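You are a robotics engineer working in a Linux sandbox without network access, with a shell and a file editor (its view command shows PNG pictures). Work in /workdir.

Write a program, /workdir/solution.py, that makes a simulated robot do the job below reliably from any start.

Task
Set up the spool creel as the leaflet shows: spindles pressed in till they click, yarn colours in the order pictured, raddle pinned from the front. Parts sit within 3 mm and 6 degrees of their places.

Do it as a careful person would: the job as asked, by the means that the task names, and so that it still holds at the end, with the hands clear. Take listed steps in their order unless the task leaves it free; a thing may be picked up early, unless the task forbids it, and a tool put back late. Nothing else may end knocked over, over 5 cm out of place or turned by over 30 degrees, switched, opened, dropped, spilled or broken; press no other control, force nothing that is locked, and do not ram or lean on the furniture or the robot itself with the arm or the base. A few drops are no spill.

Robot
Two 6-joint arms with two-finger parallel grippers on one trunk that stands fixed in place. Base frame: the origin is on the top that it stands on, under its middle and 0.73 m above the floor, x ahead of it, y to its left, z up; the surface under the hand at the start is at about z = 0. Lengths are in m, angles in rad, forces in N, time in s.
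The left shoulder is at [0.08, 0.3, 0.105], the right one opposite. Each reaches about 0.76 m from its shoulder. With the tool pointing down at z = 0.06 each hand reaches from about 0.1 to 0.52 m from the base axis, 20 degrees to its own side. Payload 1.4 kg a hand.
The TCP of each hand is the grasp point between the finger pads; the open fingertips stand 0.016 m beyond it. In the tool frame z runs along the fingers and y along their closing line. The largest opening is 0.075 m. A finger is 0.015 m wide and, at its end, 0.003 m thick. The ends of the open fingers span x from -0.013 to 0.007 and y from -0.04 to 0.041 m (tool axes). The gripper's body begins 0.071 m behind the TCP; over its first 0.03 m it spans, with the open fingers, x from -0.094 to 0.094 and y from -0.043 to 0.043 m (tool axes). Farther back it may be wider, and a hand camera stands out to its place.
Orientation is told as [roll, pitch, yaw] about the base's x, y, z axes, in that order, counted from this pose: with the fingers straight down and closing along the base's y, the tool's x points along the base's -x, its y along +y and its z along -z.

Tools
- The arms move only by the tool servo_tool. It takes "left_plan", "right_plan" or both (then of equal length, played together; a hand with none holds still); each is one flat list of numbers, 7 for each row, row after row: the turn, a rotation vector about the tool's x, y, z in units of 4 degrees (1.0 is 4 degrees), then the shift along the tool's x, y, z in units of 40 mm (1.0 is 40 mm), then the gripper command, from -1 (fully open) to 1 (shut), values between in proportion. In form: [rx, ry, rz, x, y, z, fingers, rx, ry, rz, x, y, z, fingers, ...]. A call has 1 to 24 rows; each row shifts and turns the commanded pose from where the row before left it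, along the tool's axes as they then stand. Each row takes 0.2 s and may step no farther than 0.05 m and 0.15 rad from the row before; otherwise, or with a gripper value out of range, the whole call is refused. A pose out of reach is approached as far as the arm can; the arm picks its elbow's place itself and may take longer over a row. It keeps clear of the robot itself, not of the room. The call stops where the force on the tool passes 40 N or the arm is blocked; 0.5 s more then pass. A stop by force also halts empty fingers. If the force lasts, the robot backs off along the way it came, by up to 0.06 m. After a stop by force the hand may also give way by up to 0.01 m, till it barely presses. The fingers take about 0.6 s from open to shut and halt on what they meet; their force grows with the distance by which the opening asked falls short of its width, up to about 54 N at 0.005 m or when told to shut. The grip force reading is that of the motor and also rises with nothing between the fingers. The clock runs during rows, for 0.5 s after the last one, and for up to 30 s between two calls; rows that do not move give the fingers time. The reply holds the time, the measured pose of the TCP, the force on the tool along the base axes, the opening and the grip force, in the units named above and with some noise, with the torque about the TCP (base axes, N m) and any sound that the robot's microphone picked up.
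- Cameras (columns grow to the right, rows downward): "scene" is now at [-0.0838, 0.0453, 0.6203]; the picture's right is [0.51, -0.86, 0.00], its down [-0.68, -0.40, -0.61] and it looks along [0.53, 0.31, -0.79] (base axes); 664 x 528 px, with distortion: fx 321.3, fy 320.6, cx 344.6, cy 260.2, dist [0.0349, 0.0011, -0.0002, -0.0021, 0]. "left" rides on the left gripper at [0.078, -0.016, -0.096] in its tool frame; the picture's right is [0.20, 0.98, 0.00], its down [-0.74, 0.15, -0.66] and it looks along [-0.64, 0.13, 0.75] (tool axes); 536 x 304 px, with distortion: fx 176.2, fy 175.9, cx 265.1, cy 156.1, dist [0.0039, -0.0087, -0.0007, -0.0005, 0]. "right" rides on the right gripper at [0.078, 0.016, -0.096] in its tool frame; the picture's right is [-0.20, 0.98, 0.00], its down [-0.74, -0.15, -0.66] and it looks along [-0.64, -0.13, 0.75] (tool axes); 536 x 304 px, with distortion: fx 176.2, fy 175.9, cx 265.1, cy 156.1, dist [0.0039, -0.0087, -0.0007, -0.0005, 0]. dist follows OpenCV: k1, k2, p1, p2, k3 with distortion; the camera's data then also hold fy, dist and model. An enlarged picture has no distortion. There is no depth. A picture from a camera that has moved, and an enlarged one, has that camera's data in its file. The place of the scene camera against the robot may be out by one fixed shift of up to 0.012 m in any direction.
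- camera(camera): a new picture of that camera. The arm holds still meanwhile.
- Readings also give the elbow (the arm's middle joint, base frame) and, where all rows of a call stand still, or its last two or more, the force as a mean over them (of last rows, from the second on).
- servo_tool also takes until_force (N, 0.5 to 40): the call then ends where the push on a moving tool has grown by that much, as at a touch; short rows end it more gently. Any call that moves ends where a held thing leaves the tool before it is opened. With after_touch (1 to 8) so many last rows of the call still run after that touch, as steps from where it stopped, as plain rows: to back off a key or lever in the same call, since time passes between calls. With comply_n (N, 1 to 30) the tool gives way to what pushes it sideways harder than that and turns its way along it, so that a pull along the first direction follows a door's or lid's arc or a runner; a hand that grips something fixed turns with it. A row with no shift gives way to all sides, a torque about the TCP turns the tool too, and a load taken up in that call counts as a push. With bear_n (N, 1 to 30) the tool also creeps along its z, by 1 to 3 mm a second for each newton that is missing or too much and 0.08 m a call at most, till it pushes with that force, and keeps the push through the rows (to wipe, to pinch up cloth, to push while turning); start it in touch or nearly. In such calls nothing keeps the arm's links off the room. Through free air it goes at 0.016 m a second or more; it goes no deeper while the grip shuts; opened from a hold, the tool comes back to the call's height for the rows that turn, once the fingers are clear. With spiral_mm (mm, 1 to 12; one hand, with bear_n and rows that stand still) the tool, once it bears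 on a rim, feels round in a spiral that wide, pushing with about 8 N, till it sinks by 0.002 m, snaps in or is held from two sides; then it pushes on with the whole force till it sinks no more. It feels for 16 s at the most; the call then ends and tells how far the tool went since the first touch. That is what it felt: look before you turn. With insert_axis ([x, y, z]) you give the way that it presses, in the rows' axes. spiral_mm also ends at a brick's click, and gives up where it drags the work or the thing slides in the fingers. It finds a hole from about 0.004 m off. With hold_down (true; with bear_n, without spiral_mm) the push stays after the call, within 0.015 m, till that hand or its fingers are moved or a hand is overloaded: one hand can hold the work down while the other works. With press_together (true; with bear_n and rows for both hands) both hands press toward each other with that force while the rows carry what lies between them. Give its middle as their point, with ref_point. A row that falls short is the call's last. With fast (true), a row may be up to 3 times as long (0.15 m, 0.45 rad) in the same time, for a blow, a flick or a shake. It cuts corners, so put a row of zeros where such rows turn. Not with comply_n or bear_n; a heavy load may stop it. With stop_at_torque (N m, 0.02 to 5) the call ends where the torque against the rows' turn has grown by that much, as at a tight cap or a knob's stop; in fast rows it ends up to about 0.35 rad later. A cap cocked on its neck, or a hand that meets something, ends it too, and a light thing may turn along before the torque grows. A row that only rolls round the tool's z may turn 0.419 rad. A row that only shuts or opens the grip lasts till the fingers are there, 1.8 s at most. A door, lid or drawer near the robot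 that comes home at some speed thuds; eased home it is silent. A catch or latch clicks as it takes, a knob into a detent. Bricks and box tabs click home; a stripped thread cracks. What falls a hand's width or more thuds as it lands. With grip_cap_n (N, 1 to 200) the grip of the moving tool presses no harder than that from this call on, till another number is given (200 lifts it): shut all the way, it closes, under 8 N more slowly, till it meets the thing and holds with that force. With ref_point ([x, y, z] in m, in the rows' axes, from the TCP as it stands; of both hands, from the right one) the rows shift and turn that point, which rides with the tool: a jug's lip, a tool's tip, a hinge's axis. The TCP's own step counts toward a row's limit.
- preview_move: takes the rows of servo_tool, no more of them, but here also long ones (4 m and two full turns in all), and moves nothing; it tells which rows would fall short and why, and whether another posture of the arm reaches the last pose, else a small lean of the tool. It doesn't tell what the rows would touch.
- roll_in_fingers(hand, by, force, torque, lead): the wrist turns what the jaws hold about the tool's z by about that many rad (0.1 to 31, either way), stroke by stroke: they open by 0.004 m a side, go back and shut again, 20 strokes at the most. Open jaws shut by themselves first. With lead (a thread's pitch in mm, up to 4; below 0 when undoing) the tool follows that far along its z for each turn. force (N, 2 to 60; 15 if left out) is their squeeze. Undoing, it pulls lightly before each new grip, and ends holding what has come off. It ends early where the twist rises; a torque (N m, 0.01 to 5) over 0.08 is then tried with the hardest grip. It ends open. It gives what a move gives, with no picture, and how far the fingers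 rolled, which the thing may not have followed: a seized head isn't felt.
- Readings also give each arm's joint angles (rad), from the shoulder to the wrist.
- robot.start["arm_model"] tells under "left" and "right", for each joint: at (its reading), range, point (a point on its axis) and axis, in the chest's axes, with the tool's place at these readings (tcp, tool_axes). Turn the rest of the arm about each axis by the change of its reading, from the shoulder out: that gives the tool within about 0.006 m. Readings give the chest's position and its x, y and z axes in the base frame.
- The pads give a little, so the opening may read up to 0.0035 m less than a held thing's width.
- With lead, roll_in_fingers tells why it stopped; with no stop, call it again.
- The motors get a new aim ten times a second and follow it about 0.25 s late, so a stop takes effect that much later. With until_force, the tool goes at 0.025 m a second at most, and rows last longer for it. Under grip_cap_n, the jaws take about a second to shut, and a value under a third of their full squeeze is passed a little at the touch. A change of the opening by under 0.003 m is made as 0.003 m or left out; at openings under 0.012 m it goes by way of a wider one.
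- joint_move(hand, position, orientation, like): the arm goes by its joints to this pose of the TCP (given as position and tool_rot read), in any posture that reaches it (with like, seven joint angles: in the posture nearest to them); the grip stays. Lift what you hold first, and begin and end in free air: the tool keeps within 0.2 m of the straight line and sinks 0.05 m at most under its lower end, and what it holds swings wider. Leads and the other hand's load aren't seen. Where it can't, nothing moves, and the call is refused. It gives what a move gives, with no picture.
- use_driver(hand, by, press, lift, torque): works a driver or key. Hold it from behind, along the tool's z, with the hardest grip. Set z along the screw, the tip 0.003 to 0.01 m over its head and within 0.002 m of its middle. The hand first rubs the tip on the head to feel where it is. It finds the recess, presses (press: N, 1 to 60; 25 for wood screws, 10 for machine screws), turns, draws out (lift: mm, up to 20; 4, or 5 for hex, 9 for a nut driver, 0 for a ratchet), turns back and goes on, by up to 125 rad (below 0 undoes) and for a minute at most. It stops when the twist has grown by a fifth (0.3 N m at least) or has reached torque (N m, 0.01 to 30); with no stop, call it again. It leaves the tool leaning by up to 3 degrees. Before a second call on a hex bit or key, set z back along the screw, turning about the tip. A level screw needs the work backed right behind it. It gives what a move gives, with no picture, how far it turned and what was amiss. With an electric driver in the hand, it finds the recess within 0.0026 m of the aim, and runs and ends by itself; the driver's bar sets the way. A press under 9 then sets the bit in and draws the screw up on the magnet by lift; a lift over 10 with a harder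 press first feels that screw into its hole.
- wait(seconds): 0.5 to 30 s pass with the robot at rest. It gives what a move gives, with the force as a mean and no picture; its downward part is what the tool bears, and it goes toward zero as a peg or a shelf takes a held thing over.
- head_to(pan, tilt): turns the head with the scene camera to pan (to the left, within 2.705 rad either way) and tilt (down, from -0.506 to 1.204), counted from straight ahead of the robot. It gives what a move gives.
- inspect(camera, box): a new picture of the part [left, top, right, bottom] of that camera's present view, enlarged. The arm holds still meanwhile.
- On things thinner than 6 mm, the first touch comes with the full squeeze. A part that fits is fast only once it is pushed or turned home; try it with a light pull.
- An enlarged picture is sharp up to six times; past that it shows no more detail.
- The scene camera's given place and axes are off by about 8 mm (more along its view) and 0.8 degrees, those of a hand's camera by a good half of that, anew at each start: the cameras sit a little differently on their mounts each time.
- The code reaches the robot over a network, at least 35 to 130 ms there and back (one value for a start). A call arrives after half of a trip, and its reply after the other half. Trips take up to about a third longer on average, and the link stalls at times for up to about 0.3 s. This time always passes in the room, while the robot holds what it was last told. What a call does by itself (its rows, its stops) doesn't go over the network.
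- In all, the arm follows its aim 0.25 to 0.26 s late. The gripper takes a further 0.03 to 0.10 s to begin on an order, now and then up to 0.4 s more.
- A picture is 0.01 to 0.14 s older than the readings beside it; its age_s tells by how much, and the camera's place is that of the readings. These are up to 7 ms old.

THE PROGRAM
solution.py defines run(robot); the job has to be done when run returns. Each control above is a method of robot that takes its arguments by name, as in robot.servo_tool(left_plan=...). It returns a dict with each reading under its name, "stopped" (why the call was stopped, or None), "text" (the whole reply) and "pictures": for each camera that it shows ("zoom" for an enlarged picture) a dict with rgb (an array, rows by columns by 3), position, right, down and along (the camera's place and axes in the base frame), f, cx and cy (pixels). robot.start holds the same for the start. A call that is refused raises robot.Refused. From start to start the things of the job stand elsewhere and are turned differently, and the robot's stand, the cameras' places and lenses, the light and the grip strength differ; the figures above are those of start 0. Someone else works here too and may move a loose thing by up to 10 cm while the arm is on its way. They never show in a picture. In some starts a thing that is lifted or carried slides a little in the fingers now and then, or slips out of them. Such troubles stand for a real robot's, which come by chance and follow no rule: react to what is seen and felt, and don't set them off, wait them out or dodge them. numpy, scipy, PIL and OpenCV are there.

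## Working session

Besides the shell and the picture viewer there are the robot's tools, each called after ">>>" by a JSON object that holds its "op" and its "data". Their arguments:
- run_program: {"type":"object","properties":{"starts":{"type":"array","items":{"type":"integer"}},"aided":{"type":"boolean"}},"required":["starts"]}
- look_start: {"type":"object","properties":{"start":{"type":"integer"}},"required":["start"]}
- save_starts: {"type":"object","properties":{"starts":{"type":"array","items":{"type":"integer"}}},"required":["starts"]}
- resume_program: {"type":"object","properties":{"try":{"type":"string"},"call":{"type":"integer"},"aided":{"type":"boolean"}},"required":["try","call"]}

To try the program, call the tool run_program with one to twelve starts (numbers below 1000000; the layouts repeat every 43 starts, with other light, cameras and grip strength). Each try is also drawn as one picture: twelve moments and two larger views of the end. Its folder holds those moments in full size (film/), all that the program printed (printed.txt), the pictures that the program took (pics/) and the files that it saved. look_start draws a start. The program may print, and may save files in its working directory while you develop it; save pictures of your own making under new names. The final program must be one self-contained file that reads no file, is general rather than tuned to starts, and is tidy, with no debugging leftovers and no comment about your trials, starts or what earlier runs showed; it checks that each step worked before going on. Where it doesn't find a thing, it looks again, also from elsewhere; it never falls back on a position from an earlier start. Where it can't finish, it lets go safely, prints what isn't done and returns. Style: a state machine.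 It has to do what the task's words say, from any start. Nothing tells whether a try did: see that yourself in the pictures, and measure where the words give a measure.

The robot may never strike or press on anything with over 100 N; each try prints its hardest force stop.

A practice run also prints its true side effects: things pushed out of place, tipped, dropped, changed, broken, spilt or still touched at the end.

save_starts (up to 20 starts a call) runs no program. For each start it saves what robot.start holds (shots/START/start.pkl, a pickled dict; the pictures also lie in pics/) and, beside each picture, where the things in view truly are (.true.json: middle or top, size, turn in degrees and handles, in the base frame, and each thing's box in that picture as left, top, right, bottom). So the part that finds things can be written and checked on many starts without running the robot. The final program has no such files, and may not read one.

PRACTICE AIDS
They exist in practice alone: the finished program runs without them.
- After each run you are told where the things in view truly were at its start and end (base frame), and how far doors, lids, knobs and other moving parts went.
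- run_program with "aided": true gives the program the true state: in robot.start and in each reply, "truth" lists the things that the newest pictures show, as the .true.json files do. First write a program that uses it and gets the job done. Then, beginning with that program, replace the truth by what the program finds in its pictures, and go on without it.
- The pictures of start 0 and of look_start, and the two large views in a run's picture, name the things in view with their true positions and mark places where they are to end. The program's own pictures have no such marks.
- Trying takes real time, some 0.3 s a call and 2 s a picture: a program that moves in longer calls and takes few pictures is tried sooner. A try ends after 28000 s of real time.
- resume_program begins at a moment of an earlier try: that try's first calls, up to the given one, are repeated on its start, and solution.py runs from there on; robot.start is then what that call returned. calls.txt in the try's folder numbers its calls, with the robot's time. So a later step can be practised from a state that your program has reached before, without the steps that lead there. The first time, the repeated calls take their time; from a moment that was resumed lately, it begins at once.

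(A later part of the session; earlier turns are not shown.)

```bash
cd /workdir; cat src/f_plan.py src/g_look.py
```

```text
# ----------------------------------------------------------------------------------------------
# Planning: how to hold a part, and ways that keep clear of everything
# ----------------------------------------------------------------------------------------------

FAR = 0.03
STANDOFF = 0.05
SLACK = 0.018
EASY = 3.8
MAST = Shape().box((-0.07, -0.08, 0), (0.05, 0.08, 0.075)).rod((-0.008, 0), 2, 0, 0.55, 0.042)
TUCKED = np.array([0, -0.25, 0.05, 1.3, 0, 0])

Place = collections.namedtuple("Place", "pose way seat")
Way = collections.namedtuple("Way", "cost risk clear vias")
Hold = collections.namedtuple("Hold", "arm grasp cost tool")


class Room:
    """Everything that an arm has to keep clear of."""

    def __init__(self, arms):
        self.arms, self.things, self.clutter = arms, [], None
        self.random = np.random.default_rng(0)

    def shows(self, view, points, skip=()):
        """Tells for each point whether the view has it in plain sight."""
        local = apply(inverse(view.eye), points)
        shown = (local[:, 2] > 0.02) & view.inside(view.pixels(local))
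        solids = [(thing.kind.shape, thing.pose) for thing in self.things if thing not in skip]
        for arm in self.arms:
            own = norm(arm.eye()[:3, 3] - view.eye[:3, 3]) < 0.03
            solids += zip([*LINKS[:-1], gripper_shape(arm.opening) if own else LINKS[-1]], arm.links())
        for shape, placed in solids:
            back = inverse(placed)
            shown[shown] = shape.first_hit(apply(back, view.eye[:3, 3]), apply(back, points[shown]), 0.002) > 1
        return shown

    def of(self, kind):
        return [thing for thing in self.things if thing.kind is kind]

    def crowded(self, thing, depth, skip=()):
        """Tells whether a thing would reach that deep into another one."""
        points = apply(thing.pose, thing.kind.core)
        return any(np.sort(other.kind.shape.distance(apply(inverse(other.pose), points)))[4] < -depth
                   for other in self.things if other not in (thing, thing.base, *skip))

    def space_round(self, fixture):
        """Least distance of a fixture from the other things on the table."""
        points = apply(fixture.pose, fixture.kind.balls[:, :3])
        others = [thing for thing in self.things if fixture not in (thing, thing.base)]
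        return min([thing.kind.shape.distance(apply(inverse(thing.pose), points)).min() for thing in others]
                   + [self.clutter.distance(points).min()])

    def clearance(self, arm, q, opening, load=None, skip=(), seats=()):
        """Least distance of the arm from anything, for each row of q. load is a kind and its grip.

        Things in skip are left out, and the load may touch its seats and the table that they are on.
        The other arm is parked: only one arm at a time leaves its parking place.
        """
        links = arm.links(q)
        sets = [(5, finger_balls(opening)), (5, arm.balls)]
        if load:
            sets.append((5, np.c_[apply(load[1], load[0].balls[:, :3]), load[0].balls[:, 3:]]))
        sets += list(LINK_BALLS.items())
        points = np.concatenate([balls[:, :3] @ links[:, k, :3, :3].transpose(0, 2, 1) + links[:, k, None, :3, 3] for k, balls in sets], 1)
        radii = np.concatenate([balls[:, 3] for _, balls in sets])
        ends = np.cumsum([len(balls) for _, balls in sets])
        own = np.ones(len(radii), bool)
        own[ends[1]:ends[2]] = not load
        least = np.minimum(np.where(own | (not seats), points[..., 2] - radii, FAR).min(1), FAR)

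        wrist_out = ((links[:, 4, :3, 3] - links[:, 0, :3, 3]) * links[:, 0, :3, 0]).sum(1)
        least = np.minimum(least, wrist_out - 0.02)
        hand, read = np.vstack([balls for k, balls in sets if k == 5]), link_poses(q)
        guarded = hand[:, :3] @ read[:, 5, :3, :3].transpose(0, 2, 1) + read[:, 5, None, :3, 3]
        for other in self.arms:
            beside = guarded + arm.stand[:3, 3] - other.stand[:3, 3]
            if np.abs(beside[..., 1]).min() < 0.3:
                distances = guard_distance(beside, read if other is arm else link_poses(other.parked[None]))
                least = np.minimum(least, (distances - hand[:, 3:].sum(1)).min(1))

        others = [(thing.kind.shape, thing.pose, thing in seats) for thing in self.things if thing not in skip]
        others += [(shape, link, False) for other in self.arms if other is not arm for shape, link in zip(LINKS, other.links(other.parked))]
        flat, count = points.reshape(-1, 3), len(radii)
        for shape, placed, seat in others + [(MAST, np.eye(4), False)]:
            corners = apply(placed, shape.corners())
            near = np.arange(len(flat))
            for axis in (1, 0, 2):
                values, reach = flat[near, axis], radii[near % count] + FAR
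                near = near[(values > corners[:, axis].min() - reach) & (values < corners[:, axis].max() + reach)]
            near = near[own[near % count]] if seat else near
            if len(near):
                np.minimum.at(least, near // count, shape.distance(apply(inverse(placed), flat[near])) - radii[near % count])
        if self.clutter:
            least = np.minimum(least, (self.clutter.distance(flat).reshape(-1, count) - radii).min(1).clip(0.004))
        return least

    def holds(self, arm, part, grasp, place, grip, opening):
        """Tool poses that hold the part at a place, one for each turn that looks alike, and their costs."""
        grip = inverse(grasp.tool) if grip is None else grip
        tools = place.pose @ part.kind.turns @ inverse(grip)
        backed = np.stack([tools @ pose(-EZ * STANDOFF * share) for share in (0, 0.3, 0.6, 1)], 1)
        lifted = np.stack([tools + pose(place.way * share) - np.eye(4) for share in (0, 0.3, 0.6, 1)], 1)
        q = arm.joints(np.concatenate([backed, lifted], 1))
        room = joint_room(q).min(1)
        costs = np.full(len(tools), np.inf)
        good = (room > 0.04) & (np.nan_to_num(q[..., 2], nan=-9).min(1) > -1.05) & (np.abs(np.diff(q[:, :4], axis=1)).max((1, 2)) < 0.5)
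        if good.any():
            empty = self.clearance(arm, q[good, :4].reshape(-1, 6), opening, skip=[part])
            laden = self.clearance(arm, q[good, 4:].reshape(-1, 6), grasp.width, (part.kind, grip), [part], place.seat)
            clear = np.minimum(empty, laden).reshape(-1, 4).min(1)
            at = q[good, 0]
            costs[good] = np.where(clear > 0.0015, 0.012 / (clear.clip(0) + 0.001), np.inf) + 0.06 / room[good].clip(0, 0.3) \
                + 0.15 * at[:, 5] ** 2 + 0.4 * at[:, 4] ** 2 + 0.5 * np.minimum(at[:, 2] + 0.3, 0) ** 2
        return tools, costs

    def hold(self, arm, part, grasp, place, picking=False, grip=None):
        """The best way to hold the part at a place with a grasp; its cost is infinite if there is none."""
        tools, costs = self.holds(arm, part, grasp, place, grip, grasp.width + (SLACK if picking else part.kind.release))
        return Hold(arm, grasp, costs.min(), tools[costs.argmin()])

    def least_cost(self, kind, hold_by):
        """What the best grasp of a kind costs, where hold_by(arm, grasp) gives the hold."""
        least = 20
        for grasp, arm in itertools.product(sorted(kind.grasps, key=lambda grasp: grasp.cost), self.arms):
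            if least > max(EASY, grasp.cost + 1):
                least = min(least, grasp.cost + hold_by(arm, grasp).cost)
        return least

    def hold_to_slide(self, handle, shift):
        """The best hold on a handle for sliding a fixture, which is the handle itself or what it sits in."""
        fixture, ways = handle.base or handle, [(arm, grasp) for arm in self.arms for grasp in handle.kind.grasps if not grasp.cost]
        start, found = fixture.pose, []
        for share in (0, 0.5, 1):
            fixture.pose = shifted(start, share * shift)
            place, free = Place(handle.pose, 0 * EZ, self.things), not share or self.space_round(fixture) > 0.006
            found.append([Hold(arm, grasp, cost if free else np.inf, tool) for arm, grasp in ways
                          for tool, cost in zip(*self.holds(arm, handle, grasp, place, None, grasp.width + SLACK))])
        fixture.pose = start
        holds = [along[0]._replace(cost=max(hold.cost for hold in along)) for along in zip(*found)]
        return min(holds, key=lambda hold: hold.cost + 0.4 * hold.arm.is_parked + 30 * abs(hold.grasp.tool[1, 3]))

    def hold_over(self, arm, part, grasp, place, grip=None):
        """The best way to put the part down at a place. A slim one may be let go just over it, to keep the fingers off the table."""
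        for drop in (0, 0.007, 0.014) if part.kind in (PIN, SPINDLE) else (0,):
            hold = self.hold(arm, part, grasp, place._replace(pose=shifted(place.pose, EZ * drop)), True, grip)
            if hold.cost < np.inf:
                break
        return hold._replace(cost=hold.cost + 60 * drop)

    def side_views(self, arm, thing):
        """Joint angles at which the hand's camera has a thing in view from its side, the nearest first."""
        q = self.viewpoints(arm, thing.middle, 0.2)
        slant = unit((arm.tool(q) @ arm.seat())[:, :3, 3] - thing.middle) @ thing.pose[:3, 2]
        q = q[(slant > -0.1) & (slant < 0.75)]
        return q[np.argsort(norm(q - arm.q, 1))]

    def viewpoints(self, arm, target, distance):
        """Joint angles at which the hand's camera has a point in plain view, the handiest first."""
        seat = arm.seat()
        ahead = seat[:3, 3] + distance * unit(np.array([-0.4, -0.3 * np.sign(seat[1, 3]), 1]))
        outward = np.arctan2(*(target - arm.stand[:3, 3])[1::-1])
        tools = np.array([pose(target, turn(EZ * (outward + yaw * DEG)) @ turn(-EY * tilt * DEG) @ DOWN) @ pose(-ahead)
                          for yaw in range(-120, 121, 20) for tilt in range(-45, 61, 15)])
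        q = arm.joints(tools)
        q = q[(joint_room(q) > 0.1) & (tools[:, 2, 3] > (0.18 if arm.held else 0.13))]
        q = q[self.clearance(arm, q, arm.opening, arm.load, [arm.held]) > 0.02] if len(q) else q
        return q[np.argsort(0.3 * q[:, 5] ** 2 + q[:, 4] ** 2 + 0.1 / joint_room(q).clip(0, 0.4))]

    @staticmethod
    def raised(arm, q, height):
        """Joint angles with the tool so much higher, leaning outward as far as it needs to."""
        tool = shifted(arm.tool(q), EZ * height)
        across = np.array([np.sin(q[0]), -np.cos(q[0]), 0])
        found = arm.joints(np.array([nudged(tool, np.r_[0, 0, 0, across * lean]) for lean in np.arange(0, 1.2, 0.1)]))
        return next((row for row in found if joint_room(row) > 0.04), q)

    def way(self, arm, goal, opening):
        """Joint angles to pass through so as to reach the goal, or None."""
        start, load, skip = arm.q, arm.load, [arm.held]
        ends = np.array([start, goal])
        end_room, end_at = self.clearance(arm, ends, opening, load, skip), arm.tool(ends)[:, :3, 3]
        lowest = np.vstack([apply(arm.grip, arm.held.kind.corners) if load else np.zeros((0, 3)), [EZ * FINGERTIP]])

        def heights(q):
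            tools = arm.tool(q)
            return (lowest @ tools[:, 2, :3].T + tools[:, 2, 3]).min(0)

        def judge(vias):
            legs = list(itertools.pairwise([start, *vias, goal]))
            lengths = [np.abs((b - a) * (0.5, 0.5, 0.4, 0.25, 0.2, 0.15)).sum() for a, b in legs]
            q = np.vstack([np.linspace(a, b, int(length / 0.025) + 3) for (a, b), length in zip(legs, lengths)])
            away, clear = arm.tool(q)[:, None, :3, 3] - end_at, self.clearance(arm, q, opening, load, skip)
            short, too_short = (np.maximum(np.minimum(most, (end_room + growth * norm(away, -1)).min(1) - 0.003) - clear, 0)
                                for most, growth in ((0.022, 0.2), (0.013, 0.06)))
            low = np.minimum(0.1, (heights(ends) + norm(away[..., :2], -1)).min(1) - 0.01) - heights(q)
            risk = 8 * max(low.max(), 0) + 30 * short.sum() + 5 * too_short.any()
            return Way(sum(lengths) + 0.1 * len(vias) + risk, risk, not too_short.any(), vias)

        def tucked(q):
            return np.r_[q[0], TUCKED[1:]]

        ups = [[self.raised(arm, q, height) for height in (0.05, 0.1, 0.15)] for q in ends]
        choices = [[q] for q in ups[0] + ups[1]] + [[a, b] for a in ups[0] for b in ups[1]]
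        choices += [[ups[0][k], tucked(start), tucked(goal), ups[1][k]] for k in (0, 1)]
        choices += [[ups[0][1], tucked((start + goal) / 2), ups[1][1]]]
        ways = [judge([])]
        if ways[0].cost > 0.3:
            ways += map(judge, choices)
        for attempt in range(300):
            ways.sort(key=lambda way: way.cost)
            if ways[0].clear and ways[0].risk < 0.15 + 0.02 * attempt:
                return [*ways[0].vias, goal]
            vias = np.array([start, *ways[self.random.integers(min(4, len(ways)))].vias, goal])
            if len(vias) == 2 or (len(vias) < 7 and self.random.random() < 0.3):
                k = self.random.integers(1, len(vias))
                vias = np.insert(vias, k, self.raised(arm, (vias[k - 1] + vias[k]) / 2, self.random.uniform(0, 0.08)), 0)
            else:
                vias += self.random.normal(0, self.random.choice((0.05, 0.2)), vias.shape) * (self.random.random((len(vias), 1)) < 0.5)
            ways.append(judge(list(np.clip(vias[1:-1], JOINT_LOW + 0.1, JOINT_HIGH - 0.05))))
        return None


# ----------------------------------------------------------------------------------------------
# Measuring things whose place is roughly known
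# ----------------------------------------------------------------------------------------------


def sliding(thing, shift, spin=0.0):
    """Spreads of a thing that may lie elsewhere on its level and be turned on it. The raddle's rests raise it a little."""
    upright = thing.kind.round and abs(thing.pose[2, 2]) > 0.9
    return np.array([shift, shift, 0.0015 * (thing.kind is RADDLE), 0, 0, 0 if upright else spin])


def wobbling(shift, lean):
    """Spreads of a thing that may be off in every way."""
    return np.array([shift] * 3 + [lean] * 3)


class Sight:
    """One picture, fitted to the camera's error, the loose things' poses and the grip of a held one.

    loose maps things, bases first, to their spreads in the room's axes, gripped are those of the held
    part in the tool's axes, and marks are things whose poses are taken as known.
    """

    def __init__(self, room, camera, views, loose=None, gripped=None, marks=None, steady=False, unseen=()):
        self.camera, self.views, self.view, self.loose = camera, views, views[0], dict(loose or {})
        self.held = camera.held if gripped is not None else None
        self.marks = [t for t in room.things if t.kind in FIXTURES] if marks is None else marks
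        self.eye = camera.eye()
        spreads = list(self.loose.values()) + ([gripped] if self.held else [])
        self.used = np.r_[np.ones(6), *spreads] > 0
        covariance = np.diag(np.r_[np.zeros(6), *spreads] ** 2)
        covariance[:6, :6] = camera.spread() * (1e-4 if steady else 1)
        if self.held and gripped[0] < 0.003:
            ray = unit(camera.grip[:3, 3] - camera.seat()[:3, 3])
            across = np.eye(3) - 0.97 * np.outer(ray, ray)
            covariance[-6:-3, -6:-3] = across @ covariance[-6:-3, -6:-3] @ across
        self.covariance = covariance[self.used][:, self.used]

        back = inverse(self.eye)
        self.hiders = [(t, t.kind.shape, back @ t.pose, 0.0002) for t in room.things if t not in unseen and self.shows(t.corners())]
        for arm in room.arms:
            if arm is camera:
                self.hiders.append((arm, gripper_shape(arm.opening), inverse(arm.seat()), 0.0005))
            else:
                self.hiders += [(arm, shape, back @ link, 0.004) for shape, link in zip(LINKS, arm.links())
                                if self.shows(apply(link, shape.corners()))]
        self.things = list(self.loose) + ([self.held] if self.held else []) + [t for t in self.marks if t not in self.loose and self.shows(t.corners())]
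        self.fit, self.support, self.close_support, self.count = None, {}, {}, {}

    def shows(self, corners):
        local = apply(inverse(self.eye), corners)
        pixels = self.view.pixels(local)
        return local[:, 2].max() > 0 and (pixels.max(0) > -20).all() and (pixels.min(0) < self.view.size + 20).all()

    def state(self, x):
        """The camera's pose, the loose things' poses and the grip at the parameters x."""
        steps = np.zeros(len(self.used))
        steps[self.used] = x
        steps = steps.reshape(-1, 6)
        poses = {}
        for thing, step in zip(self.loose, steps[1:]):
            placed = poses[thing.base] @ thing.local if thing.base in poses else thing.pose
            poses[thing] = nudged(placed @ pose(thing.pivot), step) @ pose(-thing.pivot)
        grip = self.held and nudged(pose(PAD), steps[-1]) @ pose(-PAD) @ self.camera.grip
        return nudged(self.eye, steps[0]), poses, grip

    def scene(self, x):
        eye, poses, grip = self.state(x)
        placed = {t: inverse(eye) @ poses.get(t, t.pose) for t in self.things}
        if self.held:
            placed[self.held] = inverse(self.camera.seat()) @ grip
        return [(view, t.kind.shape, placed[t], [(shape, placed.get(owner, at), grow) for owner, shape, at, grow in self.hiders if owner is not t])
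                for view in self.shown for t in self.things]

    def run(self):
        if not self.things:
            return self
        self.shown, spread = self.views[:1], 0.0
        for x in np.linalg.cholesky(self.covariance).T:
            moves = [self.view.pixels(apply(a[2], t.kind.middle)) - self.view.pixels(apply(b[2], t.kind.middle))
                     for t, a, b in zip(self.things, self.scene(0.01 * x), self.scene(0 * x))]
            spread = spread + (norm(np.array(moves), 1) / 0.01) ** 2
        reach = np.clip(2.5 * np.sqrt(np.min(spread) if not self.loose and not self.held else np.max(spread[:len(self.loose) + bool(self.held)])), 8, 70)
        self.fit = Fit(self.scene, self.covariance).run(int(reach), 12 if reach < 20 else 40)
        self.support, self.count = dict(zip(self.things, self.fit.support)), dict(zip(self.things, self.fit.counts))
        if len(self.views) > 1:
            self.shown = self.views
            self.fit = Fit(self.scene, self.covariance, self.fit.x).run(8, 0)
        self.close_support = dict(zip(self.things, self.fit.support[-len(self.things):]))
        trace_sight(self, reach)  #DEV
        return self

    def share(self, thing):
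        """How much of a thing is in the picture and not hidden."""
        whole = visible_edges(None, thing.kind.shape, inverse(self.eye) @ thing.pose)[0]
        return self.count.get(thing, 0) / max(len(whole), 1)

    def sees(self, thing):
        return self.count.get(thing, 0) >= 12 and self.support[thing] >= (0.4 if thing.kind is PIN else 0.55)

    def misses(self, thing):
        """Tells whether a thing that ought to show well doesn't."""
        return self.count.get(thing, 0) >= 40 and self.support[thing] < 0.4 and (thing.kind is BOARD or self.share(thing) > 0.6)

    def agrees(self):
        """Tells whether the picture bears out most of what is known."""
        return sum(self.support[t] * self.count[t] for t in self.things) > max(60, 0.55 * sum(self.count.values()))

    def keep(self):
        """Takes over what the fit has found."""
        eye, poses, grip = self.state(self.fit.x)
        self.camera.learn(self.fit.x[:6], self.fit.covariance[:6, :6])
        for view in self.views:
            view.eye = eye
        for thing, placed in poses.items():
            thing.pose = placed
        if self.held:
            self.camera.grip = grip
        if self.camera.held:
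            self.camera.held.pose = self.camera.tool() @ self.camera.grip
```

```bash
cd /workdir; cat src/h_find.py; cat exp12.py; cat build.sh; cat dev_trace.py | head -120
```

```text
# ----------------------------------------------------------------------------------------------
# Finding things whose place is not known
# ----------------------------------------------------------------------------------------------

DIRECTIONS = 12


def edge_strengths(rgb):
    """How clear an edge is at each pixel, and the angle of its normal."""
    xx = xy = yy = level = 0
    for channel in cv2.split(rgb):
        smooth = cv2.GaussianBlur(channel.astype(np.float32), (0, 0), 0.6)
        across, down = (cv2.Sobel(smooth, -1, *order, scale=0.25) for order in ((1, 0), (0, 1)))
        xx, xy, yy, level = xx + across * across, xy + across * down, yy + down * down, level + smooth / 3
    slope = np.sqrt((xx + yy + np.hypot(xx - yy, 2 * xy)) / 2) / (level + 50)
    return np.dstack([np.clip((slope - 0.04) / 0.14, 0, 1), np.arctan2(2 * xy, xx - yy) / 2])


def edge_maps(rgb):
    """For each direction, how much more clearly than round about an edge runs near each pixel."""
    clear, angle = cv2.split(in_bands(edge_strengths, rgb))
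    maps = np.zeros((DIRECTIONS, *np.add(clear.shape, 2)), np.int8)
    for k in range(DIRECTIONS):
        near = cv2.dilate(clear * np.exp(-8 * np.sin(angle - k * np.pi / DIRECTIONS) ** 2), np.ones((3, 3)))
        maps[k, 1:-1, 1:-1] = 100 * (near - 0.6 * cv2.GaussianBlur(near, (0, 0), 6))
    return maps


def in_bands(function, rows):
    """Applies a function to a long array bit by bit, which spares memory."""
    return np.concatenate([function(band) for band in np.array_split(rows, 12)])


def table_grid(centre, radius, step):
    """A square of points on the table, row by row."""
    ticks = np.arange(-int(radius / step), int(radius / step) + 1) * step
    return np.stack(np.meshgrid(centre[0] + ticks, centre[1] + ticks, [0.0], indexing="ij"), -1)[:, :, 0]


def tint(colours, table):
    """Redness, blueness and lightness of colours, counted from the table's."""
    red, green, blue = np.moveaxis(np.log((colours + np.float32(4)) / np.float32(table + 4)), -1, 0)
    return np.stack([red - green, blue - green, (red + green) / 2], -1)


def tint_miss(seen, wanted):
    """How far tints are from the nearest wanted one, where 1 is as far as light and shade can take them."""
    least = np.float32(np.inf)
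    for one in np.float32(wanted):
        weights = np.float32([1, 0.7, 0.22]) / (0.1 + 0.25 * norm(one[:2]))
        least = np.minimum(least, np.square(seen - one) @ np.square(weights))
    return np.sqrt(least)


def yarn_of(seen):
    return min(YARNS, key=lambda name: tint_miss(seen, [YARNS[name]]))


class Scan:
    """Searches a view, round about a point of the table, for things that rest on a level."""

    def __init__(self, room, camera, view, centre, radius):
        self.room, self.camera, self.view, self.centre, self.radius = room, camera, view, centre, radius
        self.edges, self.likeness = {}, {}
        points = table_grid(centre, max(radius, 0.2), 0.015).reshape(-1, 3)
        colours = view.sample(view.project(points[room.shows(view, points)]))
        wooden = colours[(colours[:, 0] > 1.1 * colours[:, 1]) & (colours[:, 1] > 1.25 * colours[:, 2])]
        self.table = np.median(wooden, 0) if len(wooden) else view.rgb.mean((0, 1))

    def tints_at(self, points):
        return tint(self.view.sample(self.view.project(points)), self.table)

    def tints_of(self, thing, skip=()):
        points = apply(thing.pose, thing.kind.core)
        shown = self.room.shows(self.view, points, [thing, *skip])
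        return self.tints_at(points[shown] if shown.any() else points)

    def suits(self, thing, skip=()):
        """A weight from 0.4 to 1 for how well the view's colours at a thing suit it."""
        wanted = [YARNS[thing.colour]] if thing.colour else thing.kind.tints
        return min(1, 0.4 + (tint_miss(self.tints_of(thing, skip), wanted) < 1).mean())

    def scores(self, kind, placed, offsets):
        """How well a kind's edges and colours meet those in the view, for a pose shifted by each of the offsets."""
        view, back = self.view, inverse(self.view.eye)
        depth = apply(back @ placed, kind.middle)[2]
        points, tangents = visible_edges(None, kind.shape, back @ placed, most=70)
        if depth < 0.05 or len(points) < 12:
            return np.zeros(len(offsets))
        scale = 0.5 ** (max(0, round(2 * np.log2(view.f * kind.grain / depth / 3))) / 2)
        if (scale, kind) not in self.likeness:
            small = cv2.resize(view.rgb, None, fx=scale, fy=scale, interpolation=cv2.INTER_AREA)
            self.edges[scale] = self.edges[scale] if scale in self.edges else edge_maps(small)
            self.likeness = {key: image for key, image in self.likeness.items() if key[1] is kind}
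            self.likeness[scale, kind] = np.pad(in_bands(lambda band: np.exp(-tint_miss(tint(band, self.table), kind.tints) ** 2), small), 1)

        def cells(points):
            x, y, z = (apply(back @ placed, points).T[:, None] + (offsets @ back[:3, :3].T).T[..., None]).astype(np.float32)
            z = view.f * scale / np.maximum(z, 0.02)
            return tuple(np.clip(v * z + (middle + 0.5) * scale + 1, 0, size - 1).astype(int)
                         for v, middle, size in zip((y, x), view.centre[::-1], self.edges[scale].shape[1:]))

        _, normals = edge_normals(view, back @ placed, points, tangents)
        directions = np.round(np.arctan2(normals[:, 1], normals[:, 0]) * DIRECTIONS / np.pi).astype(int) % DIRECTIONS
        return self.edges[scale][(directions, *cells(points))].mean(1) / 100 * np.sqrt(self.likeness[scale, kind][cells(kind.core[:24])].mean(1))

    def guesses(self, kind):
        """Poses at which a kind may rest, on the table or on the base, the likeliest first."""
        found, grid = [], table_grid(self.centre, self.radius, kind.grain)
        on_board = np.zeros(grid.shape[:2], bool)
        for board in self.room.of(BOARD) if kind in PARTS else ():
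            on_board = (np.abs(apply(inverse(board.pose), grid)[..., :2]) < BOARD.shape.high[:2]).all(-1)
        for rest, raised in itertools.product(kind.rests, np.unique(on_board)):
            rest = shifted(rest, EZ * BOARD_TOP * raised)
            middle = apply(rest, kind.middle)
            reach = norm(apply(rest, kind.corners)[:, :2] - middle[:2], 1).max()
            alike = cv2.medianBlur(np.uint8(tint_miss(self.tints_at(grid + EZ * middle[2]), kind.tints) < 0.8), 3)
            spots = grid[(cv2.dilate(alike, np.ones((5, 5))) > 0) & (grid[..., 0] > -0.1) & (on_board == raised)]
            spots = spots[self.room.shows(self.view, spots + EZ * middle[2]) | (reach > 0.1)]
            cells = np.unique(np.round(spots / max(0.08, 2 * reach)), axis=0, return_inverse=True)[1].ravel()
            upright = abs(rest[2, 2]) > 0.8
            period = 2 * np.pi / (len(kind.turns) if upright else 1)
            count = 1 if upright and kind.round else int(period * reach / kind.grain / 1.2)
            for yaw, cell in itertools.product(np.arange(count) * period / count, np.unique(cells)):
                if kind not in (BOARD, LEAFLET, BLOCK) or abs(wrapped(yaw)) < 0.8:
                    here = spots[cells == cell]
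                    placed = pose(here.mean(0), turn(EZ * yaw)) @ shifted(rest, -middle * (1, 1, 0))
                    scores = self.scores(kind, placed, here - here.mean(0))
                    found += [(scores[k], shifted(placed, here[k] - here.mean(0))) for k in np.argsort(-scores)[:6]]
        chosen = []
        for score, placed in sorted(found, key=lambda entry: -entry[0])[:1000]:
            near = [other for other in chosen if norm(apply(placed, kind.middle) - apply(other, kind.middle)) < 0.025]
            if score > 0.15 and len(near) < 2 and len(chosen) < 40 and not any(kind.alike(placed, other, 2 * kind.grain) for other in near):
                chosen.append(placed)
        return chosen

    def confirm(self, kind, guess, base=None, old=None):
        """Fits a kind near a guess; returns the thing and how well it shows. old is a thing that it may be."""
        thing, room = Thing(kind, guess), self.room
        thing.sit_in(base)
        family = [other for other in room.things if old and old in (other, other.base)]
        if room.crowded(thing, 0.006, family):
            return thing, 0.0
        shift = 0.002 if base else kind.grain
        spreads = sliding(thing, shift, 2 * shift / norm(kind.corners[-1] - kind.middle))
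        sight = Sight(room, self.camera, [self.view], {thing: spreads}, marks=[], steady=bool(room.things), unseen=family).run()
        thing.pose = sight.state(sight.fit.x)[1][thing]
        thing.colour = yarn_of(np.median(self.tints_of(thing, family), 0)) if kind is SPOOL else None
        from_behind = kind is LEAFLET and apply(inverse(thing.pose), self.view.eye[:3, 3])[0] > -0.1
        if room.crowded(thing, 0.002, family) or sight.share(thing) < 0.4 or from_behind:
            return thing, 0.0
        return thing, sight.support[thing] * self.suits(thing, family)

    def find(self, kind, most, old=None):
        """Yields up to so many things of a kind, those that show best first, each one after the last is in the room."""
        slots = [(base.pose @ slot, base) for base in self.room.things for part, slot in base.slots if part is kind]
        for guesses in (slots, None):
            if guesses is None and most > 0:
                guesses = [(guess, None) for guess in self.guesses(kind)]
            while guesses and most > 0:
                rated = sorted((self.confirm(kind, guess, base, old) for guess, base in guesses), key=lambda entry: -entry[1])
                thing, rating = rated[0]
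                trace_found(thing, rating)  #DEV
                if rating < (0.55 if thing.base or old else 0.68 if kind in PARTS else 0.62):
                    break
                yield thing
                most -= 1
                guesses = [(other.pose, other.base) for other, rating in rated[1:] if rating > 0.4]

    def read_leaflet(self, leaflet):
        """The yarn colours that the leaflet's view from above has at the base's holes, or None."""
        angles = np.arange(12) * np.pi / 6
        discs = on_leaflet((HOLES[:, None] + 0.015 * np.c_[np.cos(angles), np.sin(angles)]).reshape(-1, 2))
        margin = on_leaflet(np.c_[np.full(9, 0.13), np.linspace(-0.15, 0.15, 9)])
        points = apply(leaflet.pose, np.vstack([discs, margin]))
        if not self.room.shows(self.view, points, [leaflet]).all():
            return None
        tints = self.tints_at(points)
        printed = np.median(tints[:len(discs)].reshape(len(HOLES), -1, 3), 1) - np.median(tints[len(discs):], 0)
        real = PAPER + printed * (1.45, 1.45, 1.1)
        colours = [yarn_of(one) for one in real]
        note('leaflet', colours, tint_miss(real, SPOOL.tints))  #DEV
        return colours if len(set(colours)) == len(HOLES) and tint_miss(real, SPOOL.tints).max() < 1.5 else None


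class Clutter:
    """How near points are to whatever stands on the table and is no part of the kit."""

    STEP, LEVELS = 0.01, 24

    def __init__(self, scan):
        room, view = scan.room, scan.view
        scan.edges.clear()
        grid = table_grid(scan.centre, scan.radius + 0.1, self.STEP)
        columns = (grid[:, :, None] + np.outer(np.arange(self.LEVELS) * self.STEP, EZ)).reshape(-1, 3)
        strange = cv2.dilate(in_bands(lambda band: self.unlike_table(tint(band, scan.table)), view.smooth), np.ones((9, 9)))
        solid = in_bands(lambda points: (view.sample(view.project(points), strange) > 0) & room.shows(view, points), columns)
        solid = np.cumprod(solid.reshape(-1, self.LEVELS), 1) > 0
        feet = grid.reshape(-1, 3)
        solid[(feet[:, 0] < 0.1) | ~solid[:, 2]] = False
        for arm in room.arms:
            solid[norm(feet - arm.stand[:3, 3], 1) < 0.13] = False
        for thing in room.things:
            solid[thing.kind.shape.distance(apply(inverse(thing.pose), feet)) < 0.025] = False
        solid[0, 0] = True
        self.origin = grid[0, 0]
        self.distances = ndimage.distance_transform_edt(~solid.reshape(*grid.shape[:2], -1)) * self.STEP

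    @staticmethod
    def unlike_table(tints):
        contrast = cv2.morphologyEx(tints[..., 2], cv2.MORPH_GRADIENT, np.ones((3, 3)))
        return np.uint8((norm(tints[..., :2], -1) > 0.25) | (contrast > 0.25))

    def distance(self, points):
        cells = np.clip(np.round((points - self.origin) / self.STEP).astype(int), 0, np.array(self.distances.shape) - 1)
        return self.distances[tuple(cells.T)] + norm(points - self.origin - cells * self.STEP, 1) - self.STEP
_seats=seats_as_pictured
def seats_as_pictured(b,c): return _seats(b,c)[2:]
STOP=lambda job,state: job.setbacks>3
#!/bin/bash
# build.sh [exp.py]  -> dev solution;  build.sh final -> clean solution
cd /workdir
if [ "$1" = final ]; then cat src/header.py src/[a-k]_*.py | grep -v '#DEV$' > solution.py
else cat src/[a-k]_*.py dev_trace.py $1 > solution.py; fi
python3 -m py_compile solution.py
import sys, os, time, pickle, resource
_t0=time.time()
np.set_printoptions(precision=2,suppress=True,linewidth=200)
_log=open('out.txt','w',buffering=1); _n={'pic':0,'call':0,'t':0}
def note(*a): print('[%d %.0fs]'%(_n['call'],_n['t']),*a,file=_log)
def trace_call(arm,path,options,reply):
    _n['t']=reply['t']
    e=gap(tool_pose(path[-1]),arm.read)
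    extra={k:v for k,v in reply.items() if not k.startswith(('left_','right_','chest','head')) and k not in('t','text','pictures','stopped','truth') and 'allow' not in k and 'stops' not in k}
    if options or reply['stopped'] or extra or VERBOSE:
        note('  ',arm.name[0],len(path),'rows',{k:v for k,v in options.items() if k!='insert_axis'} or '','err',e[:3]*1000,((path[-1]-arm.q)*1000).round().astype(int),'F',arm.force,'w %.1f'%(arm.opening*1000),'g',reply[arm.name+'_grasp_force'],(reply['stopped'] or '')[:90].replace('stopped in row','').replace('; the commanded pose is',''),list(extra.values()) or '')
def trace_sight(s,reach):
    if not s.marks and len(s.views)==1: return
    ims=[]
    for v in s.views:
        k=1.5 if v.size[0]<700 else 1; im=cv2.resize(v.rgb,None,fx=k,fy=k,interpolation=cv2.INTER_CUBIC); ims.append(im)
        for view,shape,P,h in s.scene(s.fit.x):
            if view is not v: continue
            pts,_=visible_edges(view,shape,P,h,600)
            for u in view.pixels(apply(P,pts)): cv2.circle(im,tuple((((u+.5)*k-.5)*16).astype(int).tolist()),12,(0,255,255),-1,cv2.LINE_AA,4)
    im=np.hstack(ims); v=s.view
    _n['pic']+=1; cv2.putText(im,str(_n['pic']),(4,18),0,0.6,(255,0,255),2); cv2.imwrite('fit%03d.jpg'%_n['pic'],im[:,:,::-1],[1,85])
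    x=np.zeros(len(s.used)); x[s.used]=s.fit.x; x=x.reshape(-1,6)*np.r_[[1000]*3,[1/DEG]*3]
    note('   pic',_n['pic'],s.camera.name[0],'f%d r%d'%(v.f,reach),' '.join('%s %.2f/%d'%(t.kind.name.split()[-1],s.support[t],s.count[t]) for t in s.things if s.count[t]),'|',' '.join(str(r.round(1)) for r in x))
class Counting:
    def __init__(s,r): s._r=r; s.start=r.start; s.Refused=r.Refused
    def __getattr__(s,k):
        f=getattr(s._r,k)
        def g(**kw):
            _n['call']+=1; r=f(**kw); trace_truth(r); return r
        return g
VERBOSE=False
_truth={}
def trace_truth(r):
    T=r.get('truth'); T=T.get('things',T) if isinstance(T,dict) else T
    for t in T or ():
        key=(t['name'],tuple(t['centre']),t.get('yaw'),t.get('tilt'))
        if key not in _truth and _n['call']>1: note('   true',t['name'].replace(' warp',''),(np.array(t['centre'])*1000).round(1),t.get('yaw'),t.get('tilt'))
        _truth[key]=1
_mosaic=Camera.mosaic
def mosaic(s,n):
    v=_mosaic(s,n); cv2.imwrite('mos%04d.png'%_n['call'],v.rgb[:,:,::-1])
    pickle.dump((s.name,v.f,v.centre,v.eye),open('mos%04d.pkl'%_n['call'],'wb'))
    if JOB: save_job(JOB[0],JOB[0].survey,'mj')
    return v
Camera.mosaic=mosaic; JOB=[]
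START=int(os.getcwd().split('start')[-1].split('_')[0]) if 'start' in os.getcwd() else 0

def trace_found(t,q): note('FOUND' if q>0.62 else '   found?',t.name,'%.2f'%q,(t.middle*1000).round(),'yaw %.0f'%(yaw_of(t.pose)/DEG),'lying'*bool(abs(t.pose[2,2])<.5),'in '+t.base.name if t.base else '')
def describe(g):
    z=g.tool[:3,2]; ax=g.tool[:3,0]
    return 'tilt %.0f w%.0f at %s'%(np.degrees(np.arctan2(-g.tool[2,0],-g.tool[2,2])),g.width*1000,(apply(g.tool,PAD)*1000).round())
def _named(): return {id(v):k for k,v in globals().items() if isinstance(v,(Kind,type))}
def save_job(job,state,tag='ck'):
    names=_named()
    class P(pickle.Pickler):
        def persistent_id(s,o): return 'ROBOT' if o is job.robot else names.get(id(o))
    with open(tag+'%04d.pkl'%_n['call'],'wb') as f: P(f).dump((job,state.__name__,dict(_n)))
def load_job(path,robot):
    class U(pickle.Unpickler):
        def persistent_load(s,k): return robot if k=='ROBOT' else globals()[k]
    return U(open(path,'rb')).load()
STOP=lambda job,state: False
class Stop(BaseException): pass
def trace_state(job,state):
    note('STATE',state.__name__,'cpu %.0f wall %.0f mem %.0f'%(time.process_time(),time.time()-_t0,resource.getrusage(0).ru_maxrss/1024))
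    if state.__name__ in('choose','recover','insert','carry'): save_job(job,state)
    if STOP(job,state): raise Stop()
RESUME=None; PREPARE=lambda job: None
def run(robot):
    robot=Counting(robot)
    if RESUME:
        import glob
        job,name,n=load_job(glob.glob('/workdir/runs/%s*/ck%04d.pkl'%RESUME)[0],robot); _n['call']=n['call']; state=getattr(job,name)
        if job.hold: job.hold=job.hold._replace(grasp=min(job.part.kind.grasps,key=lambda g:np.abs(g.tool-job.hold.grasp.tool).sum()))
        PREPARE(job)
    else: job=Job(robot); state=job.survey
    JOB.append(job)
    try: job.run(state)
    except Stop: print('stopped for practice')
    except Exception:
        import traceback; note(traceback.format_exc()); print(traceback.format_exc()[-1500:])
def trace_check(hand,seat,views):
    if JOB and seat.kind is PIN:
        JOB[0].dbg=(hand,seat,[(v.rgb,v.f,v.centre,v.eye) for v in views]); save_job(JOB[0],JOB[0].survey,'cs'); del JOB[0].dbg
```

```bash
cd /workdir; cat rg.sh; cat src/b_body.py | sed -n 1,131p | grep -n -i -A14 "def finger\|FINGER\b\|def gripper_shape" | head -70; grep -n "CHOOSE.*pin\|RES pin\|FINAL pin\|PUSH\|SETBACK" runs/047_start52/out.txt | cut -c1-150
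```

```text
#!/bin/bash
# rg.sh RUNDIR from to [width] [regex]
awk -v a=$2 -v b=$3 '{n=substr($1,2)+0; if(n>=a&&n<=b)print}' /workdir/runs/$1/out.txt | grep -v sweep | grep -E "${5:-.}" | cut -c1-${4:-200}
59:def finger_section(z):
60:    """Thickness of a finger, and the x of its slanted edge, at a z of the tool's frame."""
61-    return (np.interp(z, (-0.058, -0.028, -0.008, 0.016), (0.024, 0.014, 0.007, 0.003)),
62-            np.interp(z, (-0.05, -0.035, 0.016), (-0.095, -0.055, -0.008)))
63-
64-
65:def finger_balls(opening):
66-    """Balls (x, y, z, radius, margin) that fill both fingers. The margin counts against the guarded zones."""
67-    balls = []
68-    for z in (0.0135, 0.009, 0.004, -0.0015, -0.008, -0.016, -0.026, -0.038, -0.05):
69-        thickness, slant = finger_section(z)
70-        radius = max(thickness / 2, 0.0025)
71-        first, last = 0.007 - radius, slant + radius
72-        for x in np.linspace(first, last, int((first - last) / (1.7 * radius)) + 2):
73-            balls += [(x, side * (opening + thickness) / 2, z, radius, 0.007) for side in (1, -1)]
74-    return np.array(balls)
75-
76-
77-def hand_balls(camera):
78-    """Balls that fill the gripper's body and its camera."""
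79-    body = [(x, y, -0.07, 0.018, 0.01) for x in (-0.08, -0.056, -0.031, -0.007) for y in (-0.028, 0, 0.028)]
--
94:def gripper_shape(opening):
95-    """What the gripper hides from its camera."""
96-    shape = Shape().box((-0.094, -0.043, -0.083), (0.007, 0.043, -0.052), False)
97-    for side in (1, -1):
98-        for front, back in itertools.pairwise((0.016, 0.01, 0.003, -0.005, -0.014, -0.025, -0.038, -0.052)):
99-            thickness, slant = finger_section(back)
100-            inner, outer = sorted((side * opening / 2, side * (opening / 2 + thickness)))
101-            shape.box((slant, inner, back), (0.007, outer, front), False)
102-    return shape
103-
104-
105:def finger_edges(opening):
106-    """The edges of the fingers that the hand's camera sees."""
107-    shape = Shape()
108-    for side in (1, -1):
109-        def at(x, y, z):
110-            return x, side * (opening / 2 + y), z
111-        shape.line(at(0.007, 0.0003, 0.016), at(0.007, 0.0025, 0.016))
112-        shape.line(at(0.007, 0.0028, 0.014), at(0.007, 0.006, -0.004))
113-        shape.line(at(0.007, 0.00715, -0.01), at(0.007, 0.0197, -0.04))
114-        shape.line(at(-0.0121, 0, 0.012), at(-0.0462, 0.0018, -0.028), (0, -side, 0))
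115-    return shape
116-
117-
118-LINKS = [
119-    Shape().rod((0, 0), 2, 0, 0.085, 0.036).rod((0.02, 0.105), 1, -0.037, 0.037, 0.034),
248:[193 252s] CHOOSE left pin right tilt -50 w16 at [ 0.  0. 55.] cost 4.8 
295:[229 306s] RES pin 0 above -5.9 IN
319:[242 319s] RES pin 0 above -4.5 IN
336:[251 329s] RES pin 0 above -5.4 IN
371:[262 342s] FINAL pin 0.61 [ 0.38 -0.17 12.71] [-0.   -0.38 -0.93]
373:[262 342s] PUSH left pin right tilt -60 w0 at [ 1.  0. 64.] cost 1.2
400:[277 365s] FINAL pin 0.68 [ 2.52 -0.25 10.27] [-0.   -2.56 -3.77]
402:[277 365s] PUSH left pin right tilt -60 w0 at [ 1.  0. 64.] cost 1.2
425:[289 384s] FINAL pin 0.66 [ 2.25 -0.45  8.17] [ 0.   -2.13 -3.53]
427:[289 384s] PUSH left pin right tilt -60 w0 at [ 1.  0. 64.] cost 1.2
453:[306 408s] FINAL pin 0.62 [ 1.55 -0.6   6.76] [-0.   -1.62 -3.15]
455:[306 408s] PUSH left pin right tilt -60 w0 at [ 1.  0. 64.] cost 1.2
481:[322 430s] FINAL pin 0.65 [2.91 0.35 6.97] [-0.   -2.53 -1.68]
483:[322 430s] PUSH left pin right tilt -60 w0 at [ 1.  0. 64.] cost 1.2
505:[334 448s] FINAL pin 0.65 [ 2.53 -0.3   5.81] [-0.   -1.86 -2.66]
507:[334 448s] PUSH left pin right tilt -60 w0 at [ 1.  0. 64.] cost 1.2
532:[348 468s] FINAL pin 0.63 [ 0.49 -0.84  3.9 ] [-0.   -0.77 -1.99]
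534:[348 468s] PUSH left pin right tilt -60 w0 at [ 1.  0. 64.] cost 1.2
554:[360 484s] FINAL pin 0.68 [0.93 0.95 3.86] [-0.   -1.44 -1.93]
556:[360 484s] PUSH left pin right tilt -60 w0 at [ 1.  0. 64.] cost 1.2
578:[374 503s] FINAL pin 0.71 [3.62 0.32 3.7 ] [-0.   -2.28 -1.21]
```

```bash
cd /workdir; ./rg.sh 047_start52 215 263 210 | grep -v "hyp\|STATE"
```

```text
[216 293s]    pic 48 r f152 r8 post 0.95/73 pin 0.78/79 base 0.70/260 | [-0.2 -0.4 -1.1  0.1 -0.1  0. ] [-0.  -0.   0.  -0.3 -0.1  0.1] [ 0.1 -0.1  0.   0.  -1.3  0. ]
[216 293s]    at [ 6.85  4.95 46.58] [-0.79 -1.98 -1.16] F [-1.5  1.6  3.1]
[217 293s]    true locking pin [ 204. -106.   79.] -91.0 90
[218 295s]    true locking pin [ 204. -106.   78.] -91.0 90
[218 296s]    r 2 rows {'comply_n': 30} err [ 0.19 -2.17 -1.88] [ 2  1 -3 -7  3 -4] F [ 1.6 -4.1 -3.6] w 14.5 g 56.5  
[219 296s]    true locking pin [ 204. -106.   80.] -91.0 90
[219 297s]    r 2 rows {'comply_n': 30} err [ 0.77 -1.36 -0.17] [ 3 -1  2 -7  4 -6] F [-1.1  1.7  2.3] w 14.5 g 56.9  
[220 298s]    r 2 rows {'comply_n': 30} err [ 0.54 -1.36 -0.89] [ 2 -2  0 -5  3 -4] F [-1.2 -1.1 -0.9] w 14.5 g 57.0  
[222 298s]    pic 49 r f152 r8 post 0.99/41 pin 0.78/80 base 0.68/260 | [ 0.6 -0.1 -0.9 -0.1 -0.2 -0.3] [ 0.  -0.   0.1 -0.1  0.1  0.1] [ 0.   0.   0.   0.  -0.5  0. ]
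[222 298s]    at [-0.53 -1.97 37.19] [-0.16 -0.67  0.16] F [-1.2 -1.1 -0.9]
[223 298s]    true locking pin [ 203. -105.   79.] -90.0 90
[223 299s]    r 2 rows {'comply_n': 30} err [-0.21 -1.68 -1.23] [-1  1 -1 -8  5 -6] F [ 0.2  0.1 -1.4] w 14.5 g 57.1  
[224 299s]    true locking pin [ 203. -104.   78.] -90.0 90
[224 300s]    r 2 rows {'comply_n': 30} err [-0.14 -1.44 -1.42] [-1 -3  0 -8  5 -6] F [-0.6  0.  -2.7] w 14.5 g 57.1  
[226 300s]    pic 50 r f152 r8 post 0.97/60 pin 0.76/78 base 0.69/260 | [-0.4 -0.1 -0.5 -0.  -0.   0.1] [-0.  -0.   0.1 -0.   0.1  0.1] [-0.  -0.  -0.   0.  -0.2  0. ]
[226 300s]    at [-0.86 -0.08 38.1 ] [-0.01 -0.73  0.37] F [-0.6  0.  -2.7]
[227 300s]    true forked post [ 246. -104.   51.] 90.0 1
[227 300s]    true raddle [ 246. -238.   85.] 90.0 0
[227 300s]    true locking pin [ 212. -103.   81.] -90.0 90
[227 306s]    r 24 rows {'comply_n': 30} err [ 0.35 -1.21  0.1 ] [ -4   0   2  -9  12 -11] F [-3.4 -1.8 -1.4] w 14.5 g 57.2  
[229 306s]    pic 51 r f152 r8 post 0.95/64 pin 0.76/80 base 0.71/260 | [-0.6  0.1  0.2  0.1 -0.   0.2] [-0.   0.   0.  -0.9 -0.1 -0. ] [-0.  -0.  -0.   0.  -0.3  0. ]
[229 306s]    at [ 0.7   0.79 28.94] [ 0.18 -1.16  0.13] F [-3.4 -1.8 -1.4]
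[229 306s] RES pin 0 above -5.9 IN
[230 306s]    true raddle [ 246. -239.   85.] 90.0 0
[230 306s]    true locking pin [ 215. -104.   81.] -90.0 90
[230 307s]    r 2 rows {'comply_n': 30} err [ 1.36 -1.53 -0.5 ] [-1 -2  1 -5 13 -8] F [-2.2 -2.1 -2.9] w 14.5 g 56.7  
[231 307s]    true locking pin [ 215. -104.   82.] -90.0 90
[231 308s]    r 2 rows {'comply_n': 30} err [ 0.96 -0.18  1.6 ] [ 0  1  4 -4  7 -5] F [1.7 1.1 1.5] w 14.5 g 56.9  
[232 308s]    true locking pin [ 215. -103.   81.] -90.0 90
[232 309s]    r 2 rows {'comply_n': 30} err [1.41 0.63 2.02] [ 0 -1  5  1  6 -4] F [-1.4 -2.4  2.7] w 14.5 g 57.1  
[233 309s]    true locking pin [ 214. -103.   81.] -90.0 90
[233 310s]    r 2 rows {'comply_n': 30} err [0.84 1.04 1.68] [-5 -4  6  0 10 -6] F [2.5 0.6 3.3] w 14.5 g 57.0  
[235 310s]    pic 52 r f152 r8 post 0.97/64 pin 0.75/80 base 0.71/260 | [ 0.5  0.  -0.3 -0.  -0.1 -0.2] [-0.  -0.   0.  -0.3 -0.2 -0. ] [ 0.  -0.   0.  -0.  -0.1 -0. ]
[235 310s]    at [ 0.79  0.76 27.67] [ 0.51 -0.55 -0.02] F [2.5 0.6 3.3]
[236 312s]    r 2 rows {'comply_n': 30} err [1.93 0.13 1.8 ] [ 1  0  3  2  9 -5] F [-1.  -0.7  1. ] w 14.5 g 57.3  
[237 313s]    r 2 rows {'comply_n': 30} err [1.97 0.52 1.83] [ 2  0  2  5  7 -5] F [0.1 0.1 4.3] w 14.5 g 57.0  
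[239 313s]    true locking pin [ 214. -103.   81.] -89.0 90
[239 313s]    pic 53 r f152 r8 post 0.97/60 pin 0.75/80 base 0.70/260 | [ 0.2  0.2  0.2  0.1 -0.1 -0. ] [-0.  -0.  -0.  -0.2 -0.1  0.1] [ 0.   0.   0.   0.  -0.2  0. ]
[239 313s]    at [ 0.76  0.65 27.16] [ 0.56 -0.88 -0.05] F [0.1 0.1 4.3]
[240 313s]    true forked post [ 247. -103.   52.] 90.0 3
[240 313s]    true raddle [ 246. -237.   86.] 90.0 0
[240 313s]    true locking pin [ 221. -102.   81.] -89.0 91
[240 319s]    r 24 rows {'comply_n': 30} err [-0.74 -1.21 -1.06] [ -6   1  -1  -9   9 -12] F [-4.1 -2.4 -0.5] w 14.5 g 57.1  
[242 319s]    true raddle [ 247. -237.   86.] 90.0 0
[242 319s]    pic 54 r f152 r8 post 0.93/63 pin 0.76/80 base 0.70/260 | [-0.6 -0.   0.2  0.1 -0.1  0.2] [ 0.  -0.  -0.  -0.9  0.1  0.1] [ 0.  -0.   0.   0.  -0.3  0. ]
[242 319s]    at [ 1.4   1.12 20.35] [ 0.82 -1.12 -0.19] F [-4.1 -2.4 -0.5]
[242 319s] RES pin 0 above -4.5 IN
[243 319s]    true forked post [ 246. -104.   52.] 90.0 2
[243 319s]    true raddle [ 246. -238.   86.] 90.0 0
[243 319s]    true locking pin [ 224. -102.   81.] -90.0 90
[243 320s]    r 2 rows {'comply_n': 30} err [ 0.58 -0.66  0.1 ] [ -9   6  -5   1  19 -11] F [-2.9 -3.8 -1.7] w 14.5 g 57.1  
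[244 320s]    true locking pin [ 225. -102.   81.] -90.0 90
[244 321s]    r 2 rows {'comply_n': 30} err [1.63 1.18 2.95] [ 4  6  2  6  0 -5] F [-1.5 -0.9  5.4] w 14.5 g 57.1  
[245 321s]    true forked post [ 246. -104.   51.] 90.0 2
[245 322s]    r 2 rows {'comply_n': 30} err [0.72 2.04 2.64] [ 1  3  2  8 -5 -1] F [-0.5  0.7  4. ] w 14.5 g 56.8  
[246 323s]    r 2 rows {'comply_n': 30} err [1.1  2.18 3.22] [ 1  2  4  7 -3 -2] F [-3.6  1.   4.5] w 14.5 g 56.6  
[248 323s]    pic 55 r f152 r8 post 0.95/63 pin 0.74/80 base 0.73/260 | [-0.   0.3  0.2  0.1 -0.  -0. ] [-0.  -0.1  0.   0.1  0.1  0.1] [ 0.   0.   0.   0.  -0.3  0. ]
[248 323s]    at [ 0.73  0.53 16.98] [ 0.24 -0.73 -0.48] F [-3.6  1.   4.5]
[249 323s]    true raddle [ 247. -237.   86.] 90.0 1
[249 323s]    true locking pin [ 231. -101.   82.] -90.0 90
[249 329s]    r 24 rows {'comply_n': 30} err [-1.53 -0.51 -1.6 ] [ -4  -3   0  -9   1 -16] F [-4.3 -1.8  1.5] w 14.5 g 56.4  
[251 329s]    pic 56 r f152 r8 post 0.92/68 pin 0.74/81 base 0.74/260 | [ 0.6  0.2  0.2  0.1 -0.2 -0.1] [ 0.   0.   0.1 -0.6  0.  -0.1] [ 0.  -0.   0.   0.  -0.5  0. ]
[251 329s]    at [0.93 0.85 9.15] [ 0.09 -1.07 -0.79] F [-4.3 -1.8  1.5]
[251 329s] RES pin 0 above -5.4 IN
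[252 329s]    true forked post [ 248. -101.   53.] 90.0 7
[252 329s]    true forked post [ 247. -375.   51.] 90.0 2
[252 329s]    true raddle [ 250. -234.   92.] 90.0 4
[252 329s]    true locking pin [234. -98.  83.] -90.0 89
[253 332s]    true forked post [ 248. -102.   53.] 90.0 6
[253 332s]    true forked post [ 247. -375.   52.] 90.0 2
[253 332s]    true raddle [ 250. -234.   91.] 90.0 4
[253 332s]    true locking pin [234. -98.  83.] -91.0 89
[254 332s]    true forked post [ 248. -102.   53.] 90.0 5
[254 332s]    true raddle [ 249. -235.   89.] 90.0 3
[254 332s]    true locking pin [234. -99.  83.] -91.0 90
[255 334s]    true forked post [ 248. -103.   53.] 90.0 5
[255 334s]    true forked post [ 247. -375.   51.] 90.0 1
[255 334s]    true raddle [ 249. -236.   86.] 89.0 3
[255 334s]    true locking pin [ 234. -100.   83.] -91.0 90
[257 334s]    pic 57 r f152 r9 post 0.84/82 pin 0.80/81 base 0.77/260 | [-0.4 -0.7 -0.9 -0.3 -0.1 -0.1] [ 0.  -0.1 -0.  -0.3  0.1  0.2] [ 0.1  0.   0.1  0.1 -1.3  0.1]
[257 334s]    at [2.17 1.88 7.33] [-0.57 -0.06 -2.47] F [-1.9  1.9 -1. ]
[258 334s]    true locking pin [ 230. -105.   80.] -90.0 93
[259 336s]    true locking pin [ 230. -105.   80.] -92.0 93
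[262 342s]    pic 58 r f152 r8 pin 0.57/125 post 0.63/172 base 0.80/155 | [-0.6  0.9  0.1 -0.1  0.  -0.1] [ 1.9 -1.3 -0.7  0.  -0.3  0.6] [-0.  -0.1 -0.   1.6  0.4 -0.2]
[262 342s]    pic 59 r f152 r8 pin 0.81/138 post 0.65/178 base 0.80/149 | [-0.6  1.   0.1 -0.   0.1 -0.2] [-5.5 -1.8 -1.   0.  -0.4 -1. ] [ 0.  -0.1 -0.   1.9  0.7  0.7]
[262 342s]    pic 60 r f152 r8 pin 0.81/138 post 0.65/178 base 0.80/149 | [-0.7  1.   0.1 -0.   0.  -0.1] [-1.  -2.  -0.6  0.  -0.4 -1. ] [ 0.  -0.1 -0.   1.8  0.7  0.7]
[262 342s]    pic 61 r f152 r8 pin 0.82/140 post 0.65/178 base 0.79/149 | [-0.7  1.  -0.   0.   0.   0. ] [ 3.4 -1.8 -0.2  0.  -0.4 -1. ] [ 0.  -0.1 -0.   1.5  0.5  0.2]
[262 342s]    pic 62 r f152 r8 pin 0.80/142 post 0.64/178 base 0.79/149 | [-0.8  0.9  0.   0.   0.   0.1] [ 7.9 -1.9  0.1  0.  -0.4 -0.9] [ 0.  -0.1 -0.   1.5  0.5  0.2]
[262 342s]    pic 63 r f152 r12 pin 0.60/124 post 0.62/173 base 0.83/155 | [-0.3  1.2 -0.6 -0.2 -0.  -0.3] [ 2.2 -1.5 -0.9  0.  -1.2  1.8] [ 0.  -0.3 -0.1  2.7  0.2  0.3]
[262 342s] FINAL pin 0.61 [ 0.38 -0.17 12.71] [-0.   -0.38 -0.93]
[262 342s] PUSH left pin right tilt -60 w0 at [ 1.  0. 64.] cost 1.2
```

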